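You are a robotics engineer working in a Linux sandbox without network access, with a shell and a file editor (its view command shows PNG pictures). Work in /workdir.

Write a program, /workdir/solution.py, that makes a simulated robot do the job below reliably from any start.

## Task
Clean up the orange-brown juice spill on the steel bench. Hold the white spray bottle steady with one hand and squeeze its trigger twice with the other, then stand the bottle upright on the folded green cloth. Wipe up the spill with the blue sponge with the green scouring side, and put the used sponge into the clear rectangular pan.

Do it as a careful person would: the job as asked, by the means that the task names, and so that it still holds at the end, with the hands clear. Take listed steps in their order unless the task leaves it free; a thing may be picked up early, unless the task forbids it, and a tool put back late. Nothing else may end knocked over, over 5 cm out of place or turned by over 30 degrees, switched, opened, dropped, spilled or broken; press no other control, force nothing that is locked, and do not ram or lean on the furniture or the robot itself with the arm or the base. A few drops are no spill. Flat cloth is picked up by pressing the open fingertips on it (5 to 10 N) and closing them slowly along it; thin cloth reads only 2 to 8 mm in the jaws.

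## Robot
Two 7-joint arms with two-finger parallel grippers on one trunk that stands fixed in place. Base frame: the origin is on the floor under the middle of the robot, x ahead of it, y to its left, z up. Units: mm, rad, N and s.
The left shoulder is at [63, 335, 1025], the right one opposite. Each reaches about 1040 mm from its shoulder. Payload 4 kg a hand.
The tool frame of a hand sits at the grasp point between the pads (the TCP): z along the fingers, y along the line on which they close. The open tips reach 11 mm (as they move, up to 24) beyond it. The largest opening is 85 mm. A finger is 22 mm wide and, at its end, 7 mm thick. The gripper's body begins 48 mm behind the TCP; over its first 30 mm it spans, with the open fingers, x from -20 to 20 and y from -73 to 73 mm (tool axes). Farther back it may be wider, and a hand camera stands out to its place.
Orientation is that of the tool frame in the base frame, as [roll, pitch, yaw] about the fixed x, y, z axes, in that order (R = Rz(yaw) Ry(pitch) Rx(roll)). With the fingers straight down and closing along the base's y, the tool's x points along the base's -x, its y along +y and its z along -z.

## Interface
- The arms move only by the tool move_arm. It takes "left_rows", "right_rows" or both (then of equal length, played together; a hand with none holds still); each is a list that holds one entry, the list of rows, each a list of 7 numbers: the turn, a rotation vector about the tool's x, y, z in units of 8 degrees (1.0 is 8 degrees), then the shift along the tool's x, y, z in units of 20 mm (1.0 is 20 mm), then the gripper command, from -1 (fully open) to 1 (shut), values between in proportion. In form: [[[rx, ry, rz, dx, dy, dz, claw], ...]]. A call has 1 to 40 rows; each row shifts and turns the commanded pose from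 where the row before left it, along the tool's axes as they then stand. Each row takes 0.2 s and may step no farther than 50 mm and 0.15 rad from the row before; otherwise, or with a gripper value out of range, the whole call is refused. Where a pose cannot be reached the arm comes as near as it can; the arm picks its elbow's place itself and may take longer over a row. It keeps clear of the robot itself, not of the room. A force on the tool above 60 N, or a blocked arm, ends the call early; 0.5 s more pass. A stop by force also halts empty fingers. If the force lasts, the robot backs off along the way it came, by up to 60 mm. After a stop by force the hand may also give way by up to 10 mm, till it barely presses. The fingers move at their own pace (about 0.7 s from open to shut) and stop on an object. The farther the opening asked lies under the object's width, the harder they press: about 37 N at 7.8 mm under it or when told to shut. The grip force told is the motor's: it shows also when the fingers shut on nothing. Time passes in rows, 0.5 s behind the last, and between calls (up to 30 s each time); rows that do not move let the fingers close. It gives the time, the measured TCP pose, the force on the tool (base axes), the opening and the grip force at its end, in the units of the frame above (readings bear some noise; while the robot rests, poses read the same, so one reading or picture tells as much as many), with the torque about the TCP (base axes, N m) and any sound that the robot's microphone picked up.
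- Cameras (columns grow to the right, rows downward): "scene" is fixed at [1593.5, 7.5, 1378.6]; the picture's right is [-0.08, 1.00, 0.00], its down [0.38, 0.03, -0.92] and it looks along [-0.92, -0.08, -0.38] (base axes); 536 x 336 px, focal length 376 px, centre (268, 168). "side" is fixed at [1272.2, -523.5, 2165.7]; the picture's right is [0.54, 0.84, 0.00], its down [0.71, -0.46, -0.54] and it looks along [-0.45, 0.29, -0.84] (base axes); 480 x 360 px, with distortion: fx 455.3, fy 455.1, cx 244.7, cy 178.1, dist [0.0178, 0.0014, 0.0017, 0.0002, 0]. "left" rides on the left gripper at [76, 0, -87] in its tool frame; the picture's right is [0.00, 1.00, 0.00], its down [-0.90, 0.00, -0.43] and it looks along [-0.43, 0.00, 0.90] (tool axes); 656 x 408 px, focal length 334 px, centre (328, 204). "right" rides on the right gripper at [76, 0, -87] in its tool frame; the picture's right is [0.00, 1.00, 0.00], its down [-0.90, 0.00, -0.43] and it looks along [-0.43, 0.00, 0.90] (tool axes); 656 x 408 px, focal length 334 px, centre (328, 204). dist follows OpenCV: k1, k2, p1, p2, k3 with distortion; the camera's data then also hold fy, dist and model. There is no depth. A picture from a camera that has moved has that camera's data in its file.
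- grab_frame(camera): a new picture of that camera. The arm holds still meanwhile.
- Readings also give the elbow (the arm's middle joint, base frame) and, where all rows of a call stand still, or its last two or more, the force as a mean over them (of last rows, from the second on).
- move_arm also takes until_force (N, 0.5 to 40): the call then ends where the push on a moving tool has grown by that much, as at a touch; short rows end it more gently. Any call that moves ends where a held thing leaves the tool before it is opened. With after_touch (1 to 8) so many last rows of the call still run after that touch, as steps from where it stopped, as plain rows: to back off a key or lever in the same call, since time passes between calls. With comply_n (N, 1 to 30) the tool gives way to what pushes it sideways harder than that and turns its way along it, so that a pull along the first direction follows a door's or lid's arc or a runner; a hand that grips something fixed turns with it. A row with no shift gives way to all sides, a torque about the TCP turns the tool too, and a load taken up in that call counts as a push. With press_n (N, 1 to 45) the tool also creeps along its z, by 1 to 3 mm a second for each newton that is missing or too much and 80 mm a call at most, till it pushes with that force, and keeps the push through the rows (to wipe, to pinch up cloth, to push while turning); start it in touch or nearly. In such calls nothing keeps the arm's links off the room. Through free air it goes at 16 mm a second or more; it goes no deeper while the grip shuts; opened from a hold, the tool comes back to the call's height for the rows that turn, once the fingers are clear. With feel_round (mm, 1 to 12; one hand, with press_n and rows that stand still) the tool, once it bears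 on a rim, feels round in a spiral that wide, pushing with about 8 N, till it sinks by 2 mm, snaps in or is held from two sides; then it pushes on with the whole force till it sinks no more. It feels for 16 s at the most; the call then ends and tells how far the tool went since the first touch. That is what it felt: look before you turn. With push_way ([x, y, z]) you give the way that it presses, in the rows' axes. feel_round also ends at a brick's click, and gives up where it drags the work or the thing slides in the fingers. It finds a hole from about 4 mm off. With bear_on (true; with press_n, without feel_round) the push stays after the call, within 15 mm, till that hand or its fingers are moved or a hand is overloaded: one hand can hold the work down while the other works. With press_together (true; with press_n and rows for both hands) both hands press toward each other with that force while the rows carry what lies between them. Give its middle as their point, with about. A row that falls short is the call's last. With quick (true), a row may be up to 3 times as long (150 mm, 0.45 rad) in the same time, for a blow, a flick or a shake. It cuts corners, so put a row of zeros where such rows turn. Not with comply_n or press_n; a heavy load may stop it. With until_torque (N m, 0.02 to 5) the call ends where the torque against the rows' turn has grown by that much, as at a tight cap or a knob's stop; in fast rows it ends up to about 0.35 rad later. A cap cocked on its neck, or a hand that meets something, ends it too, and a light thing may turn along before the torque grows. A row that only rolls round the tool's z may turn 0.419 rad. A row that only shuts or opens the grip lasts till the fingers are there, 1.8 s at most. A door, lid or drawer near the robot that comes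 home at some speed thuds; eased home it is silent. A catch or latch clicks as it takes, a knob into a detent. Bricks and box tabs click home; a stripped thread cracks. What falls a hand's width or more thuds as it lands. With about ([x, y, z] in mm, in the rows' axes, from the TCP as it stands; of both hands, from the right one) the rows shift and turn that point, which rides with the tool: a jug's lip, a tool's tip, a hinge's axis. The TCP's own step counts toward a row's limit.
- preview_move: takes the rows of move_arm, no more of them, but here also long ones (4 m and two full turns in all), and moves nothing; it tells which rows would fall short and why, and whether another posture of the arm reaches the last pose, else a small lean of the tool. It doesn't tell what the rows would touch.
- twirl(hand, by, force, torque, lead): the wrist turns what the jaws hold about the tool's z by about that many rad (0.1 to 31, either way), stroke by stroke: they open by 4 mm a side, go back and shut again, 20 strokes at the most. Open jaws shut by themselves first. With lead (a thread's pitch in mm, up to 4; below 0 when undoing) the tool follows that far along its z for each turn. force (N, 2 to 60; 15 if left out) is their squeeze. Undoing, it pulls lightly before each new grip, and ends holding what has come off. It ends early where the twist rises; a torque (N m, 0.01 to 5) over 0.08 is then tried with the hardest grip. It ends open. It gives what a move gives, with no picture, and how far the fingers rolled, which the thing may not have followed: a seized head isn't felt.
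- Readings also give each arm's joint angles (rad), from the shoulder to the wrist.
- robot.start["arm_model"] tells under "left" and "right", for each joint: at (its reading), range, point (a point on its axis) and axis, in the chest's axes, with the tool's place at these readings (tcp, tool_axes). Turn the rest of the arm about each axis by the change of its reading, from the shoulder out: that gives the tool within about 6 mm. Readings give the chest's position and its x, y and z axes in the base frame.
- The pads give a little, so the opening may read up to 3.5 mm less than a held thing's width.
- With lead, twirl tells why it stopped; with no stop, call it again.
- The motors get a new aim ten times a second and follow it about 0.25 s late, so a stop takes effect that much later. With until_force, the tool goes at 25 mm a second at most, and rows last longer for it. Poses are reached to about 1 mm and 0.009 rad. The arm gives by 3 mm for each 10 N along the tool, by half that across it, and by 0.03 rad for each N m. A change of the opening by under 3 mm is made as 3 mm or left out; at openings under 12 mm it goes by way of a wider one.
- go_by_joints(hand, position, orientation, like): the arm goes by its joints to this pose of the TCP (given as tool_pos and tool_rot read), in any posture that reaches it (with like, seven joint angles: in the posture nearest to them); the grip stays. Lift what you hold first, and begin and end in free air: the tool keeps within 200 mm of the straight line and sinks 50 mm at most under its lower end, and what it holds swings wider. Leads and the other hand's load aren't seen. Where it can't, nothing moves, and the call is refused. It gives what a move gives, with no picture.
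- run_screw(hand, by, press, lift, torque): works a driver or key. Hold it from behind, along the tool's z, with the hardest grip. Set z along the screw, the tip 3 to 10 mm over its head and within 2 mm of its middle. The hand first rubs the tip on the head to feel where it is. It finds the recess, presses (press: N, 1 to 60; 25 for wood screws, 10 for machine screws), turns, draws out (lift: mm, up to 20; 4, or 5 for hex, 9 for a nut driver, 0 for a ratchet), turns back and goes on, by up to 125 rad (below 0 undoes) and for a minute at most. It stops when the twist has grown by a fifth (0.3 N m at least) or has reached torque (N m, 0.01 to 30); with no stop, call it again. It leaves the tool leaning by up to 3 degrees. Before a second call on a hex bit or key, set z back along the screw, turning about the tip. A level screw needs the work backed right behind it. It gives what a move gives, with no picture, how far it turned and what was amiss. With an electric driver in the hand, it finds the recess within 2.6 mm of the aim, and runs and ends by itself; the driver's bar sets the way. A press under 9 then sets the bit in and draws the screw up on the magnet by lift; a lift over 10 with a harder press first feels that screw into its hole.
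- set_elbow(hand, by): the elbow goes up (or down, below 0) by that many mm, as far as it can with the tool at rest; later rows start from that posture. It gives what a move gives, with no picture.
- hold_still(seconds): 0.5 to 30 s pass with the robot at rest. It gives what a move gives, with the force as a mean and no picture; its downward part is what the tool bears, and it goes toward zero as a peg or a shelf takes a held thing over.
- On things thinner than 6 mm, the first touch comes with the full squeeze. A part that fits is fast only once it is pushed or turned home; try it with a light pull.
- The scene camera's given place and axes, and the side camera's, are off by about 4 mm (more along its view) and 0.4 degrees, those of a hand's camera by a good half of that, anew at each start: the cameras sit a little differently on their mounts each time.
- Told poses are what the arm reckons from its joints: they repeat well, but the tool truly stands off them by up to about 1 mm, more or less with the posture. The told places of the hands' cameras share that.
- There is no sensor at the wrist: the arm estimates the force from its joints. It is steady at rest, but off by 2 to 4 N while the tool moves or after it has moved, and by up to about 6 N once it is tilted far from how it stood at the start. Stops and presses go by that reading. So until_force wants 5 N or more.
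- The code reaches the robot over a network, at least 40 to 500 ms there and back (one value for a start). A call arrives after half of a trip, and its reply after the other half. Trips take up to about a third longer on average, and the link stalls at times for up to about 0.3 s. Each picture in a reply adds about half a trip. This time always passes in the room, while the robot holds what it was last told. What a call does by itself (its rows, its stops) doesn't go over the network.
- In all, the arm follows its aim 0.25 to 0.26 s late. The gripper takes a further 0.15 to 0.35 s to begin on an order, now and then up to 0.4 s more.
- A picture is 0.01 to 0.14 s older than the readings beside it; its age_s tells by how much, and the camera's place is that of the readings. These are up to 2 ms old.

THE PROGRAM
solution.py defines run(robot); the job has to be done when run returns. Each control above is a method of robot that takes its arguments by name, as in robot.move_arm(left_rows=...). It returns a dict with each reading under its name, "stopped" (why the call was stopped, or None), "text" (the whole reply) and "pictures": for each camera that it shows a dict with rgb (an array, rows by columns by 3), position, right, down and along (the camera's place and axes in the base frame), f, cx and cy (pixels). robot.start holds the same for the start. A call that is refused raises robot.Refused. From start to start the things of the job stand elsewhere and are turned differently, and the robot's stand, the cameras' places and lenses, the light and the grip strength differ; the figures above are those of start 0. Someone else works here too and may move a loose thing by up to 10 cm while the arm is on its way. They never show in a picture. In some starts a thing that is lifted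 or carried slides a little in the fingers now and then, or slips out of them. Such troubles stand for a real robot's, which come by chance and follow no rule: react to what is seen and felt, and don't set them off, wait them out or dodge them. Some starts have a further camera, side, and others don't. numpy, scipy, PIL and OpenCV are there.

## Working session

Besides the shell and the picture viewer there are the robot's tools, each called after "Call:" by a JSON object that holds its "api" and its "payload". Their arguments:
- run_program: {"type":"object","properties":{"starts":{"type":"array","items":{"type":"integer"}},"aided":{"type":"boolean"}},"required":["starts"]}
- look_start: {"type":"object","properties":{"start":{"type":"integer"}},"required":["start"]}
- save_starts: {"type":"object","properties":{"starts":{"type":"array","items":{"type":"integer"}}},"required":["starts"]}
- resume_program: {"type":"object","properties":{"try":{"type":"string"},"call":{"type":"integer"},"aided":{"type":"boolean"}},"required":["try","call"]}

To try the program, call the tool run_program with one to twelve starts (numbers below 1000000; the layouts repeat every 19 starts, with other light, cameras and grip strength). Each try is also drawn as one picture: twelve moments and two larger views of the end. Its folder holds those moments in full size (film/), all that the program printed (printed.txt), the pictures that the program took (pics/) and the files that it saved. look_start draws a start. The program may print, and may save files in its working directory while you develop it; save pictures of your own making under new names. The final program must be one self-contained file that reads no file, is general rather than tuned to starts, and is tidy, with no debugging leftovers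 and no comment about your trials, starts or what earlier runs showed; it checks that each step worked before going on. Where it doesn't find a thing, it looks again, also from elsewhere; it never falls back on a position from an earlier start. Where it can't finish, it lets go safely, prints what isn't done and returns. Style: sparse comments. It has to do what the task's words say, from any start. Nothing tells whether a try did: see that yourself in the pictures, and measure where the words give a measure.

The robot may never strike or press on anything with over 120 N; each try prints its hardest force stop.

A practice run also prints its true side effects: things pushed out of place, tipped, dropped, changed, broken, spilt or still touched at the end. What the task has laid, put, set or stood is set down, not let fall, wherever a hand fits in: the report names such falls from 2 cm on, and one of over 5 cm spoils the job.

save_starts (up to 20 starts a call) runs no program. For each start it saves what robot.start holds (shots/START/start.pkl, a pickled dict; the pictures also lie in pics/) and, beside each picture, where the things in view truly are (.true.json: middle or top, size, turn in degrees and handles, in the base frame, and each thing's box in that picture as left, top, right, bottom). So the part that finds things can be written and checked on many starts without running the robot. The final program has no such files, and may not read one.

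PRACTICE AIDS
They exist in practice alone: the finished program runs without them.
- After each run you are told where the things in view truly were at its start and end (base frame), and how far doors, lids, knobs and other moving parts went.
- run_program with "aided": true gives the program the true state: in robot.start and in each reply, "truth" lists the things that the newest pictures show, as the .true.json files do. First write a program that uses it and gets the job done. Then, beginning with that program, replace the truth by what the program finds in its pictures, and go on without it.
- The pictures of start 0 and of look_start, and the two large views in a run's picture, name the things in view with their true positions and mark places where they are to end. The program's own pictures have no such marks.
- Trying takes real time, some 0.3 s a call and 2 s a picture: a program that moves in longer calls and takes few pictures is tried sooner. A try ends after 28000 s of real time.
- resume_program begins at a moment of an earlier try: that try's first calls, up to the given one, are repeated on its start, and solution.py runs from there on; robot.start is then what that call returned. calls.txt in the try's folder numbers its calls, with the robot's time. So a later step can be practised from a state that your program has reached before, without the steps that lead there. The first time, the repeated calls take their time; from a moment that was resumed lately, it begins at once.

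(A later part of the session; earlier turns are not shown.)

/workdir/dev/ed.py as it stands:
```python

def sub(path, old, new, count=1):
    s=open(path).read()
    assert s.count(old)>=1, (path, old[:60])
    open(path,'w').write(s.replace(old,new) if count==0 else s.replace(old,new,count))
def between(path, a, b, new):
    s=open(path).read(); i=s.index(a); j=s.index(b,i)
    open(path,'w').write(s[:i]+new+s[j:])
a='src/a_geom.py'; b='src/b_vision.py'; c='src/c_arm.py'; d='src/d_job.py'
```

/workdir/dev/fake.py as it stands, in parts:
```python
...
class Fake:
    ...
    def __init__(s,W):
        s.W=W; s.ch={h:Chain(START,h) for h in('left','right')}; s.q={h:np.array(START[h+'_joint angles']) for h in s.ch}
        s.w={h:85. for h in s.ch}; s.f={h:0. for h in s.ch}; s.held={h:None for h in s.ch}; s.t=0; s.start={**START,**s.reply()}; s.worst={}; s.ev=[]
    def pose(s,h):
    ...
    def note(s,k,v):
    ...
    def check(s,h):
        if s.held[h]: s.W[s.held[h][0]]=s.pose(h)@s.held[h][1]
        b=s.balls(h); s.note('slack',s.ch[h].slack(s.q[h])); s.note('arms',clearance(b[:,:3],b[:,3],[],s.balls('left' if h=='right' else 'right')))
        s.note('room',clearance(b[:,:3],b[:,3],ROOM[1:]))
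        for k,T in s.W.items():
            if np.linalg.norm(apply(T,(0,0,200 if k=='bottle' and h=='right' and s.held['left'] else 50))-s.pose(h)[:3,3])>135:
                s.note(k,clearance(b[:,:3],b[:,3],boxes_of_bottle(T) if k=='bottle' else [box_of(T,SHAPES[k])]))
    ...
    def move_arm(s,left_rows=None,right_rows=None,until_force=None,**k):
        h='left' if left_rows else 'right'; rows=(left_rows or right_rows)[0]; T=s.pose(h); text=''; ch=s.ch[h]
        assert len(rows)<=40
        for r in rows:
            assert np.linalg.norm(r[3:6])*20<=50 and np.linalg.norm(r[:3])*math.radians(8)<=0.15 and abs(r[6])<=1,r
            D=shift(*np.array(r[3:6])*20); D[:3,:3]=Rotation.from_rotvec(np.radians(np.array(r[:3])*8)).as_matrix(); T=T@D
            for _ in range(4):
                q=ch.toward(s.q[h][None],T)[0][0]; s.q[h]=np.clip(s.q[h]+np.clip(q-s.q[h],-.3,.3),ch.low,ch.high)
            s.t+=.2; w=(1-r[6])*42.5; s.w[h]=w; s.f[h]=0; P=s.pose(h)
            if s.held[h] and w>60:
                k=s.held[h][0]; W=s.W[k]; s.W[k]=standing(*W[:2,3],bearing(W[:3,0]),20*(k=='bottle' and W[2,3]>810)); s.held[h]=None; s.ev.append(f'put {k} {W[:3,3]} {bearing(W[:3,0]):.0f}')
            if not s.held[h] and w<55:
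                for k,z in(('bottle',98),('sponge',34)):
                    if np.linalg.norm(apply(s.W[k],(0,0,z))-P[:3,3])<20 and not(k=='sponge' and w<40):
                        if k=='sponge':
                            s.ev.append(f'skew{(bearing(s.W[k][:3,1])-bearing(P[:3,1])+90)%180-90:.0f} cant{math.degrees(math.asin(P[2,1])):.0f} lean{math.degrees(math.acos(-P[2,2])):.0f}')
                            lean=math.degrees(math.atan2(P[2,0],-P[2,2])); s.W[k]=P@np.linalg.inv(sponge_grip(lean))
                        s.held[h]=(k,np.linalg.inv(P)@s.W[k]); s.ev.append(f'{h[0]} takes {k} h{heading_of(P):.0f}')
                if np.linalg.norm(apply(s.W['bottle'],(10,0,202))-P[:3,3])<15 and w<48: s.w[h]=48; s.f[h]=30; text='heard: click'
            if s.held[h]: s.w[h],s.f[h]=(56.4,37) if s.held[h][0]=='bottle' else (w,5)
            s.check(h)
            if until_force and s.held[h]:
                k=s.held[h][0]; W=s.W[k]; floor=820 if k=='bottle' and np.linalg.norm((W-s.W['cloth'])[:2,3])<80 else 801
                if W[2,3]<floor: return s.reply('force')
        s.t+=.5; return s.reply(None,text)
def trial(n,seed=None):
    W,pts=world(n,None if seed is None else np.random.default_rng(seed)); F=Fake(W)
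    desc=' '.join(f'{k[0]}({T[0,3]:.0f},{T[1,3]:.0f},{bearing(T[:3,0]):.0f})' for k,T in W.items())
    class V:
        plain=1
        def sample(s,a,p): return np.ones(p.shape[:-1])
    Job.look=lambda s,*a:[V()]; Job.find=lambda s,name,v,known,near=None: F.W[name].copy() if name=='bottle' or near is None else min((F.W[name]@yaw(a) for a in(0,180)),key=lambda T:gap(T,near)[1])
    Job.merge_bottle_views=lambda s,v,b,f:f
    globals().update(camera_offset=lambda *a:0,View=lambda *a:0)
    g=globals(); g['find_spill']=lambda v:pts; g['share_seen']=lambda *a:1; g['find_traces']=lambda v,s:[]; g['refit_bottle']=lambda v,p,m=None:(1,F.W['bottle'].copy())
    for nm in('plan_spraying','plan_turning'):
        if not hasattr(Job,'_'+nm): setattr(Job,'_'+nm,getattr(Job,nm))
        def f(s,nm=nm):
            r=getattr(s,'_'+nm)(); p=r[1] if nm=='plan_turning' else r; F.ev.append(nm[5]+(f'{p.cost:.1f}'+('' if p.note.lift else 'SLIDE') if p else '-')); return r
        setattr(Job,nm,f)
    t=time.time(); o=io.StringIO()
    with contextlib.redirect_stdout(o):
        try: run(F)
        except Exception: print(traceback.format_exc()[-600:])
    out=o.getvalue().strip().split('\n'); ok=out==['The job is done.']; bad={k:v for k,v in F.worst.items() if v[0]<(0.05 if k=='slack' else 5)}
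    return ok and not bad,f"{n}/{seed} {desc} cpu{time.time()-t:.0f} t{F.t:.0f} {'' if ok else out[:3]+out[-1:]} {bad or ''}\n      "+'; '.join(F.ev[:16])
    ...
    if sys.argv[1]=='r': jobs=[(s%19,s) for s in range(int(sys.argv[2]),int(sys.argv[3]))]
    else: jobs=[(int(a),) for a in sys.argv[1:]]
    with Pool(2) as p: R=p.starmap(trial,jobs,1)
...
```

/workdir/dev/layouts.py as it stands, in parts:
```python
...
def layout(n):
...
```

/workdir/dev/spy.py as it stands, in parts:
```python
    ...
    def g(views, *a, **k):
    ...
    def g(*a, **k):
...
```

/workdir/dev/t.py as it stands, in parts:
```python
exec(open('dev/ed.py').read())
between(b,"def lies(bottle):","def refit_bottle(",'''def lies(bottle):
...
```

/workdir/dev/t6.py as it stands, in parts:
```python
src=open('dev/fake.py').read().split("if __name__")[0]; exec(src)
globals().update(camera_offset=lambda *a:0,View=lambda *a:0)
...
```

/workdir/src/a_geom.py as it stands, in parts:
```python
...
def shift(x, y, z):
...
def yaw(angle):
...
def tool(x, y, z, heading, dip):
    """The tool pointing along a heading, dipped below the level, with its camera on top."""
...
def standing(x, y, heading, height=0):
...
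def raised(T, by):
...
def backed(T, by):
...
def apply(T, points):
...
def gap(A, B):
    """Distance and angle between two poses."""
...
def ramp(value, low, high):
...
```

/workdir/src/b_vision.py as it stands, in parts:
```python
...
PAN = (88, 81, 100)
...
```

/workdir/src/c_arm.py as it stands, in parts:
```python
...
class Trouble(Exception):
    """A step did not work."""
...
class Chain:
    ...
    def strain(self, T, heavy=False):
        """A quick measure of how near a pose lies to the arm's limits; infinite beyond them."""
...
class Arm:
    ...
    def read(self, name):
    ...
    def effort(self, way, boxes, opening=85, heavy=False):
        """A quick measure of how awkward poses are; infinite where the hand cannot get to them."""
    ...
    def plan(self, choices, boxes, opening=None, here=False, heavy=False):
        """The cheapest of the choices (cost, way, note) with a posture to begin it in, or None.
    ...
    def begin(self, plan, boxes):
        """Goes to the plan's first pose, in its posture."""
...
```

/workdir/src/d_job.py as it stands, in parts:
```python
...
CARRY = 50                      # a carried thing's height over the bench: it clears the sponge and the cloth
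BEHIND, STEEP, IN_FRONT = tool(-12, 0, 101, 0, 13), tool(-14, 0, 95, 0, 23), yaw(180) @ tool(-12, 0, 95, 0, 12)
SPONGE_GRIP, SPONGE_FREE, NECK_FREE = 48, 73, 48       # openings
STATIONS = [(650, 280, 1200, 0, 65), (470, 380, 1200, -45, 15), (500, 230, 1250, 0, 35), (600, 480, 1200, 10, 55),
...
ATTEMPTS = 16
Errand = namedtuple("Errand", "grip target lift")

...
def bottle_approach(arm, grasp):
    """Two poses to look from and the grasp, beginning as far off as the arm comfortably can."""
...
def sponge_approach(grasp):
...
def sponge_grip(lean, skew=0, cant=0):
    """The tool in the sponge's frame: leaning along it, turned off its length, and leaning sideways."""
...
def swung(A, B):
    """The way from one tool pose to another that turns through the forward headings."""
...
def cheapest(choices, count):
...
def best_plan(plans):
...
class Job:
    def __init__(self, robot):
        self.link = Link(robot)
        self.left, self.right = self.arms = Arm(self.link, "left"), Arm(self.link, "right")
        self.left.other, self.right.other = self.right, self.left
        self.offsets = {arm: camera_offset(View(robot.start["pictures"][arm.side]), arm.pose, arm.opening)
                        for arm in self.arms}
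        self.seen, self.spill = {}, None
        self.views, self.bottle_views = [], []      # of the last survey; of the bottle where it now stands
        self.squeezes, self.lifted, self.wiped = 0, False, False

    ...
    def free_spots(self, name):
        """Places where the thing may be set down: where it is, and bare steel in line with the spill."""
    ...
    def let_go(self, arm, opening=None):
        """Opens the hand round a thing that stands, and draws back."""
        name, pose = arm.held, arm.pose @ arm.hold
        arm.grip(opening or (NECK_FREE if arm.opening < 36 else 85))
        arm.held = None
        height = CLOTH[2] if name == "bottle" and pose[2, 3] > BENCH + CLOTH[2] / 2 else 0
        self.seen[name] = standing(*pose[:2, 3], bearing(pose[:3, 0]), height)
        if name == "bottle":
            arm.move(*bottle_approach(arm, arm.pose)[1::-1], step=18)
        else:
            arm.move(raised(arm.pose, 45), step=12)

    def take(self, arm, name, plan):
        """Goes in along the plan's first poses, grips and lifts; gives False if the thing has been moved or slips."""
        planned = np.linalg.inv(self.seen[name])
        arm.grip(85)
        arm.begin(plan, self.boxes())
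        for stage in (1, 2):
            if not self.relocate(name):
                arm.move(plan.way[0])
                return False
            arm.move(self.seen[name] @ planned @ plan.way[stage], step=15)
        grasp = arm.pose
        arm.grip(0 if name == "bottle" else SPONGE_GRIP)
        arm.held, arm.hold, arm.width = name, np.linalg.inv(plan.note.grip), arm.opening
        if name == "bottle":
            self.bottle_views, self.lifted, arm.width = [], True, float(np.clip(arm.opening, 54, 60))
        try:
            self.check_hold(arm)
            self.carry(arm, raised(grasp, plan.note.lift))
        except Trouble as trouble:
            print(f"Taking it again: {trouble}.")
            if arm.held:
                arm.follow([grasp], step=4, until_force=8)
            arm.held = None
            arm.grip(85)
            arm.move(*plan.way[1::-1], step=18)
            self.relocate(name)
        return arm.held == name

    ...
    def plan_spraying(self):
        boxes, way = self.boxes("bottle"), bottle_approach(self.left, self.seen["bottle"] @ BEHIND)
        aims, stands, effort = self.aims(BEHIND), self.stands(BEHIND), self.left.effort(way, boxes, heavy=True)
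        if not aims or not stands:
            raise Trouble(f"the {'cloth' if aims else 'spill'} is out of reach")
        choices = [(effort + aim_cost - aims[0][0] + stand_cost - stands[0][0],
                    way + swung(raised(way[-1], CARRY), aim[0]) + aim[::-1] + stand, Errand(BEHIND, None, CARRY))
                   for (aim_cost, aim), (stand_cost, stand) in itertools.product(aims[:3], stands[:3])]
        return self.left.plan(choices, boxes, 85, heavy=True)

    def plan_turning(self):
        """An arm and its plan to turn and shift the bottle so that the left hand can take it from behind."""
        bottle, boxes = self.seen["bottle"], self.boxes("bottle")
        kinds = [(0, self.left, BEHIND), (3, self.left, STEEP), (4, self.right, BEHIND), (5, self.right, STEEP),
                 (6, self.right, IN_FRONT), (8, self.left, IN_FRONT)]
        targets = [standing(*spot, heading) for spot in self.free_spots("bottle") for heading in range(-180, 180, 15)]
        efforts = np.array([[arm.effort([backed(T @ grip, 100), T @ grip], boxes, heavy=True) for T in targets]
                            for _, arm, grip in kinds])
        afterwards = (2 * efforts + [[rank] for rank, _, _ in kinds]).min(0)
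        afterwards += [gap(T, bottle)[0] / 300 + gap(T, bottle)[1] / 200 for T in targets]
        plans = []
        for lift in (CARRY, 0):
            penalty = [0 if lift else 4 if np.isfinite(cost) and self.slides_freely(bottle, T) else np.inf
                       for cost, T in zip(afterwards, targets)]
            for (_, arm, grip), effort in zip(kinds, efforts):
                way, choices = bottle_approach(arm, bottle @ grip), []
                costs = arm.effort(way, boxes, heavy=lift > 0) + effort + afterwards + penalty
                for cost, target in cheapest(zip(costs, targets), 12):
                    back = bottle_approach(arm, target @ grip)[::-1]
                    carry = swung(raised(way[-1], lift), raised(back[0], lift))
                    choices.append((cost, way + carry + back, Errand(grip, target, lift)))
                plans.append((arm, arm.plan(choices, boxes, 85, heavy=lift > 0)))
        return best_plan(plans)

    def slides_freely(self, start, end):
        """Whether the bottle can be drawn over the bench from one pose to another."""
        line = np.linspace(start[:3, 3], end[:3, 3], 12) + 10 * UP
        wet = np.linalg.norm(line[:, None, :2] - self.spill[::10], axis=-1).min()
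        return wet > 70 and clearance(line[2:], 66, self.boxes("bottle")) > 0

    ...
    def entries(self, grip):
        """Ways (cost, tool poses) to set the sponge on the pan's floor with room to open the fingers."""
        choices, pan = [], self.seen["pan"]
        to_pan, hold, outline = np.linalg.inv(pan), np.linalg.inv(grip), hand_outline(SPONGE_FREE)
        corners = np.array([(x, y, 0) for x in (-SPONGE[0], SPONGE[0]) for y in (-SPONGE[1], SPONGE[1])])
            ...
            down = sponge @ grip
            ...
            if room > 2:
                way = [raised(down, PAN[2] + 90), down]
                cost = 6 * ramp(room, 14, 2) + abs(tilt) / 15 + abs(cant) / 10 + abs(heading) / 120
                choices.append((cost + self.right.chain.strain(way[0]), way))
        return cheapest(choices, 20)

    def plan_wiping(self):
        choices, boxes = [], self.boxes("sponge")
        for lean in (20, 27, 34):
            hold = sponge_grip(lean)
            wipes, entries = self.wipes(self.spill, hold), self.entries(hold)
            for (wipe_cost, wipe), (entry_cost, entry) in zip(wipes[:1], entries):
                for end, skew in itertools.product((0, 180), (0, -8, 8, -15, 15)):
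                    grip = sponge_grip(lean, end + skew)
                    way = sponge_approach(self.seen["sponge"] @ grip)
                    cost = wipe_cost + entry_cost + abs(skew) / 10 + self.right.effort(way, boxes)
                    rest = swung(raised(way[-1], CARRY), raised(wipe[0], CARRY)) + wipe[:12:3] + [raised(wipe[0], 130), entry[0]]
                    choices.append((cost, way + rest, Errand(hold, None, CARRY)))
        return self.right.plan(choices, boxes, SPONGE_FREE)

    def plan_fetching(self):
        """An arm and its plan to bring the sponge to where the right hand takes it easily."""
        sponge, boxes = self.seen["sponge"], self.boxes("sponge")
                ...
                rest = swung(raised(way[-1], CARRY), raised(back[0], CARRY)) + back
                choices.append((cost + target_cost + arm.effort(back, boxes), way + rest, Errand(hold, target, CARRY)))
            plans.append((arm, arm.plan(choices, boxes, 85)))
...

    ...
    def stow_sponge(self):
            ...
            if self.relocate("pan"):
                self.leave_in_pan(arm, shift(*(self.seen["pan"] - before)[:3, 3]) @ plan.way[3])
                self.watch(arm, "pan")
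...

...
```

```bash
cd /workdir && cp -r src /tmp/src_before_neck && python - <<'E'
exec(open('dev/ed.py').read())
# pan entries from farther off
sub(d,'''                way = [raised(down, PAN[2] + 90), down]
                cost = 6 * ramp(room, 14, 2) + abs(tilt) / 15 + abs(cant) / 10 + abs(heading) / 120
                choices.append((cost + self.right.chain.strain(way[0]), way))
''','''                over = raised(down, PAN[2] + 20)
                way = [min((shift(-back, 0, 70) @ over for back in (0, 50)), key=strain), over, down]
                cost = 6 * ramp(room, 14, 2) + abs(tilt) / 15 + abs(cant) / 10 + abs(heading) / 120
                choices.append((cost + max(map(strain, way[:2])), way))
''')
sub(d,'''        choices, pan = [], self.seen["pan"]
''','''        choices, pan, strain = [], self.seen["pan"], self.right.chain.strain
''')
sub(d,'''@ plan.way[3])''','''@ plan.way[-1])''')
between(d,'''    def plan_wiping(self):''','''    def plan_fetching''','''    def plan_wiping(self):
        choices, boxes = [], self.boxes("sponge")
        for lean in (20, 27, 34):
            hold = sponge_grip(lean)
            wipes, entries = self.wipes(self.spill, hold), self.entries(hold)
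            for (wipe_cost, wipe), (entry_cost, entry) in itertools.product(wipes[:2], entries[:1]):
                for end, skew in itertools.product((0, 180), (0, -8, 8, -15, 15)):
                    way = sponge_approach(self.seen["sponge"] @ sponge_grip(lean, end + skew))
                    cost = wipe_cost + entry_cost + abs(skew) / 10 + self.right.effort(way, boxes)
                    way += swung(raised(way[-1], CARRY), raised(wipe[0], CARRY)) + wipe[:12:2]
                    choices.append((cost, way + [raised(wipe[10], 150), entry[0]], Errand(hold, None, CARRY, 85)))
        if not choices:
            raise Trouble("the spill or the pan is out of reach")
        return self.right.plan(choices, boxes, SPONGE_GRIP)

''')
sub(d,'Errand = namedtuple("Errand", "grip target lift")','Errand = namedtuple("Errand", "grip target lift opening")')
sub(d,'Errand(BEHIND, None, CARRY)','Errand(BEHIND, None, CARRY, 85)')
sub(d,'Errand(hold, target, CARRY)','Errand(hold, target, CARRY, 85)')
between(d,'''    def plan_turning(self):''','''    def slides_freely''','''    def turning_targets(self, boxes):
        """Poses (cost, pose) for the bottle; the cheapest are those in which the left hand takes it from behind."""
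        bottle, targets = self.seen["bottle"], []
        for spot, heading in itertools.product(self.free_spots("bottle"), range(-180, 180, 15)):
            T = standing(*spot, heading)
            distance, angle = gap(T, bottle)
            if distance > 25 or angle > 12:
                ease = min(rank + 2 * arm.effort([backed(T @ grip, 100), T @ grip], boxes, heavy=True)
                           for rank, arm, grip in self.body_grips)
                targets.append((ease + distance / 300 + angle / 200, T))
        return cheapest(targets, None)

    def plan_turning(self):
        """An arm and its plan to turn and shift the bottle, by its body or its neck, lifted or sliding."""
        bottle, boxes = self.seen["bottle"], self.boxes("bottle")
        targets = self.turning_targets(boxes)
        sliding = [(cost + 4, T) for cost, T in targets if self.slides_freely(bottle, T)]
        grips = [(0, arm, grip, 85) for _, arm, grip in self.body_grips]
        grips += [(3, arm, yaw(side) @ NECK, NECK_FREE) for arm in self.arms for side in (-90, -45, 0, 45, 90)]
        plans = []
        for (extra, arm, grip, opening), (lift, ends) in itertools.product(grips, ((CARRY, targets), (0, sliding))):
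            way, choices = bottle_approach(arm, bottle @ grip), []
            first = extra + arm.effort(way, boxes, opening, heavy=lift > 0)
            if np.isinf(first):
                continue
            costs = [(first + cost + arm.effort([backed(T @ grip, 100), T @ grip], boxes, opening, heavy=True), T)
                     for cost, T in ends]
            for cost, target in cheapest(costs, 12):
                back = bottle_approach(arm, target @ grip)[::-1]
                carry = swung(raised(way[-1], lift), raised(back[0], lift))
                choices.append((cost, way + carry + back, Errand(grip, target, lift, opening)))
            plans.append((arm, arm.plan(choices, boxes, opening, heavy=lift > 0)))
        return best_plan(plans)

''')
sub(d,'''        self.seen, self.spill = {}, None
''','''        self.body_grips = [(0, self.left, BEHIND), (3, self.left, STEEP), (4, self.right, BEHIND),      # with ranks
                           (5, self.right, STEEP), (6, self.right, IN_FRONT), (8, self.left, IN_FRONT)]
        self.seen, self.spill = {}, None
''')
sub(d,'''SPONGE_GRIP, SPONGE_FREE''','''NECK = tool(-3, 0, 190, 0, 4)
SPONGE_GRIP, SPONGE_FREE''')
sub(d,'''        arm.grip(85)
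        arm.begin(plan, self.boxes())
        for stage''','''        arm.grip(plan.note.opening)
        arm.begin(plan, self.boxes())
        for stage''')
sub(d,'''            self.bottle_views, self.lifted, arm.width = [], True, float(np.clip(arm.opening, 54, 60))
''','''            self.bottle_views, self.lifted = [], True
            arm.width = np.clip(arm.opening, *((24, 32) if plan.note.opening == NECK_FREE else (54, 60)))
''')
sub(d,'''            arm.held = None
            arm.grip(85)
''','''            arm.held = None
            arm.grip(plan.note.opening)
''')
f='dev/fake.py'
sub(f,"if s.held[h] and w>60:","if s.held[h] and w>(40 if s.neck else 60):")
sub(f,"s.W=W; s.ch","s.neck=False; s.W=W; s.ch")
sub(f,"for k,z in(('bottle',98),('sponge',34)):","for k,z in(('bottle',98),('sponge',34))+((('bottle',190),) if w<5 else ()):")
sub(f,"s.held[h]=(k,np.linalg.inv(P)@s.W[k]); s.ev.append(f'{h[0]} takes {k} h","s.neck=z==190; s.held[h]=(k,np.linalg.inv(P)@s.W[k]); s.ev.append(f'{h[0]} takes {k}{\"NECK\"*s.neck} h")
sub(f,"(56.4,37) if","(27 if s.neck else 56.4,37) if")
sub(f,"if np.linalg.norm(apply(s.W['bottle'],(10,0,202))-P[:3,3])<15 and w<48:","if s.held['left'] and h=='right' and np.linalg.norm(apply(s.W['bottle'],(10,0,202))-P[:3,3])<15 and w<48:")
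sub(f,"200 if k=='bottle' and h=='right' and s.held['left'] else 50","200 if k=='bottle' and (h=='right' and s.held['left'] or s.w[h]<50 and s.pose(h)[2,3]>970) else 50")
sub(f,"    t=time.time(); o=io","    g['ATTEMPTS']=2\n    t=time.time(); o=io")
sub(f,"    else: jobs=","    elif sys.argv[1]=='s': jobs=[(int(s)%19,int(s)) for s in sys.argv[2:]]\n    else: jobs=")
E
time python dev/fake.py s 9 10 14 29 44 48 53 67 70 | cut -c1-420
```

```text
9/9 b(632,129,-59) s(621,-8,66) c(695,520,-132) p(726,-350,-114) cpu2 t113 ['Not done: wiping up the spill; putting the sponge into the pan.', 'Not done: wiping up the spill; putting the sponge into the pan.'] 
      s2.2; l takes bottle h-59; put bottle [695.4 520.1 817.1] -45
10/10 b(985,-23,121) s(640,77,90) c(735,324,-152) p(731,-378,29) cpu13 t191 ['Not done: wiping up the spill; putting the sponge into the pan.', 'Not done: wiping up the spill; putting the sponge into the pan.'] 
      s-; t15.3SLIDE; r takes bottleNECK h31; put bottle [741.  -58.  796.7] 60; s-; t1.8; r takes bottle h60; put bottle [741. -58. 798.] 0; s2.6; l takes bottle h0; put bottle [735. 324. 818.] -45
14/14 b(725,-1,-108) s(831,124,167) c(741,385,103) p(719,-328,-90) cpu6 t141 ['Not done: wiping up the spill; putting the sponge into the pan.', 'Not done: wiping up the spill; putting the sponge into the pan.'] 
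      s-; t5.2; r takes bottleNECK h-18; put bottle [689.  32. 798.] -90; s0.6; l takes bottle h-90; put bottle [740.6 384.9 818. ] -45
10/29 b(905,-2,-106) s(709,85,-71) c(718,340,-165) p(731,-378,68) cpu4 t144 ['Not done: wiping up the spill; putting the sponge into the pan.', 'Not done: wiping up the spill; putting the sponge into the pan.'] 
      s-; t9.3SLIDE; l takes bottleNECK h-16; put bottle [701.  -58.  796.7] -90; s1.0; l takes bottle h-90; put bottle [717.5 340.2 818. ] -45
6/44 b(685,248,139) s(720,-81,-49) c(725,437,-37) p(834,-593,-98) cpu7 t163 ['Not done: wiping up the spill; putting the sponge into the pan.', 'Not done: wiping up the spill; putting the sponge into the pan.'] 
      s-; t6.4; l takes bottleNECK h49; put bottle [759.7 219.5 798. ] 45; s2.8; l takes bottle h45; put bottle [725.  437.  817.1] -45
10/48 b(905,-2,-108) s(709,83,98) c(735,324,-171) p(733,-370,-71) cpu3 t145 ['Not done: wiping up the spill; putting the sponge into the pan.', 'Not done: wiping up the spill; putting the sponge into the pan.'] 
      s-; t9.3SLIDE; l takes bottleNECK h-18; put bottle [701.  -58.  796.7] -90; s0.9; l takes bottle h-90; put bottle [735. 324. 818.] -45
15/53 b(698,-25,151) s(690,-200,115) c(662,345,24) p(759,-346,-46) cpu23 t262 ['Not done: wiping up the spill; putting the sponge into the pan.', 'Not done: wiping up the spill; putting the sponge into the pan.'] 
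      s-; t8.3; r takes bottle h-29; put bottle [698. -25. 798.] 165; s-; t8.0; r takes bottle h-15; put bottle [728. -26. 798.] 165; s-; t7.9; r takes bottle h-15; put bottle [728. -26. 798.] 180; s-; t7.2; l takes bottleNECK h-90; put bottle [728.  54. 798.] -90
10/67 b(861,24,174) s(684,65,-85) c(735,324,-9) p(731,-378,65) cpu27 t268 ['Trouble: the bottle could not be taken from behind.', 'Not done: squeezing the trigger twice; standing the bottle on the cloth; wiping up the spill; putting the sponge into the pan.', 'Not done: squeezing the trigger twice; standing the bottle on the cloth; wiping up the spill; putting the sponge into the pan.'] 
      s-; t8.8; l takes bottle h-6; put bottle [781.  -58.  797.5] 165; s-; t7.1; l takes bottle h-15; put bottle [781.  -58.  797.5] 150; s-; t7.1; l takes bottle h-30; put bottle [781. -58. 798.] 165; s-; t7.1; l takes bottle h-15; put bottle [781.  -58.  797.5] 150
13/70 b(683,76,97) s(626,-132,33) c(732,507,75) p(680,-395,43) cpu13 t149 ['Not done: wiping up the spill; putting the sponge into the pan.', 'Not done: wiping up the spill; putting the sponge into the pan.'] 
      s-; t2.2; r takes bottle h97; put bottle [717.5  97.1 798. ] 45; s3.9; l takes bottle h45; put bottle [732.4 506.7 817.1] -30
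0 of 9
real	0m53.656s
user	1m29.080s
sys	0m0.140s
```

```bash
cd /workdir && python - <<'E'
exec(open('dev/ed.py').read())
between(d,'''        bottle, targets = self.seen["bottle"], []''','''    def plan_turning''','''        def awkwardness(T):
            return min(rank + 2 * arm.effort([backed(T @ grip, 100), T @ grip], boxes, heavy=True)
                       for rank, arm, grip in self.body_grips)

        bottle, targets = self.seen["bottle"], []
        present = awkwardness(bottle)
        for spot, heading in itertools.product(self.free_spots("bottle"), range(-180, 180, 15)):
            T = standing(*spot, heading)
            (distance, angle), cost = gap(T, bottle), awkwardness(T)
            if distance > 25 or angle > 12:
                targets.append((cost + 8 * (cost > present - 1) + distance / 300 + angle / 200, T))
        return cheapest(targets, None)

''')
sub('dev/fake.py',"g['ATTEMPTS']=2","g['ATTEMPTS']=4")
E
time python dev/fake.py s 9 10 14 29 44 48 53 67 70 | cut -c1-480
```

```text
9/9 b(632,129,-59) s(621,-8,66) c(695,520,-132) p(726,-350,-114) cpu6 t168  
      s2.2; l takes bottle h-59; put bottle [695.4 520.1 817.1] -45; skew0 cant0 lean34; r takes sponge h66; put sponge [ 726.2 -349.9  806.4] 10
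10/10 b(985,-23,121) s(640,77,90) c(735,324,-152) p(731,-378,29) cpu17 t250  
      s-; t15.3SLIDE; r takes bottleNECK h31; put bottle [741.  -58.  796.7] 60; s-; t1.8; r takes bottle h60; put bottle [741. -58. 798.] 0; s2.6; l takes bottle h0; put bottle [735. 324. 818.] -45; skew0 cant0 lean27; r takes sponge h90; put sponge [ 731.  -378.   806.4] -20
14/14 b(725,-1,-108) s(831,124,167) c(741,385,103) p(719,-328,-90) cpu14 t230  
      s-; t5.2; r takes bottleNECK h-18; put bottle [689.  32. 798.] -90; s0.6; l takes bottle h-90; put bottle [740.6 384.9 818. ] -45; skew-0 cant-0 lean25; l takes sponge h-13; put sponge [689. 112. 798.] 30; skew0 cant0 lean34; r takes sponge h30; put sponge [ 719.  -328.   810.4] 40
10/29 b(905,-2,-106) s(709,85,-71) c(718,340,-165) p(731,-378,68) cpu5 t203  
      s-; t9.3SLIDE; l takes bottleNECK h-16; put bottle [701.  -58.  796.7] -90; s1.0; l takes bottle h-90; put bottle [717.5 340.2 818. ] -45; skew15 cant0 lean34; r takes sponge h94; put sponge [ 731.  -378.   806.4] 20
6/44 b(685,248,139) s(720,-81,-49) c(725,437,-37) p(834,-593,-98) cpu8 t185 ['Trouble: the spill or the pan is out of reach.', 'Trouble: the spill or the pan is out of reach.', 'Not done: wiping up the spill; putting the sponge into the pan.', 'Not done: wiping up the spill; putting the sponge into the pan.'] 
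      s-; t6.4; l takes bottleNECK h49; put bottle [759.7 219.5 798. ] 45; s2.8; l takes bottle h45; put bottle [725.  437.  817.1] -45
10/48 b(905,-2,-108) s(709,83,98) c(735,324,-171) p(733,-370,-71) cpu5 t202  
      s-; t9.3SLIDE; l takes bottleNECK h-18; put bottle [701.  -58.  796.7] -90; s0.9; l takes bottle h-90; put bottle [735. 324. 818.] -45; skew15 cant0 lean34; r takes sponge h83; put sponge [ 733.1 -369.7  810.4] -20
15/53 b(698,-25,151) s(690,-200,115) c(662,345,24) p(759,-346,-46) cpu7 t198  
      s-; t9.3; r takes bottle h-29; put bottle [728.  54. 798.] -90; s1.1; l takes bottle h-90; put bottle [662. 345. 818.] -60; skew-0 cant-0 lean34; r takes sponge h-65; put sponge [ 759.  -346.   806.4] 10
10/67 b(861,24,174) s(684,65,-85) c(735,324,-9) p(731,-378,65) cpu18 t291  
      s-; t8.8; l takes bottle h-6; put bottle [781.  -58.  797.5] 165; s-; t10.9; r takes bottleNECK h75; put bottle [741. -58. 798.] 60; s-; t1.5; r takes bottle h60; put bottle [741. -58. 798.] 0; s2.7; l takes bottle h0; put bottle [735. 324. 818.] -45; skew0 cant0 lean34
13/70 b(683,76,97) s(626,-132,33) c(732,507,75) p(680,-395,43) cpu16 t204  
      s-; t2.2; r takes bottle h97; put bottle [717.5  97.1 798. ] 45; s3.9; l takes bottle h45; put bottle [732.4 506.7 817.1] -30; skew-0 cant-0 lean34; r takes sponge h33; put sponge [ 679.9 -395.3  810.4] -10
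8 of 9
real	0m51.473s
user	1m26.226s
sys	0m0.203s
```

```bash
cd /workdir && ls . src dev && wc -l src/*.py && cat build.sh
```

```text
.:
build.sh
dev
pics
runs
shots
solution.py
src
src_v1
start0

dev:
base.py
cal.pkl
cal.py
dbg.py
drop.py
drop2.py
e1.py
e2.py
e3.py
e4.py
ed.py
ev.py
evall.py
evb.pkl
evb.py
evl.py
evm.py
evs.py
exp1.py
exp2.py
fake.py
kin.py
kin2.py
layouts.py
lg.sh
lying100.pkl
m1.png
m2.png
m3.png
mont.py
mover.py
moves.py
pr.sh
rect.py
scan.py
show.py
showb.py
showpan.py
slips.py
spills.pkl
spy.py
summary.py
t.py
t1.py
t2.py
t3.py
t4.py
t5.py
t6.py
t7.py
tile.py
tmp.py
vt.py
vv.py
x1.py

src:
a_geom.py
b_vision.py
c_arm.py
d_job.py
  123 src/a_geom.py
  521 src/b_vision.py
  343 src/c_arm.py
  776 src/d_job.py
 1763 total
#!/bin/sh
cd /workdir
cat src/a_geom.py src/b_vision.py src/c_arm.py src/d_job.py "$@" > solution.py
```

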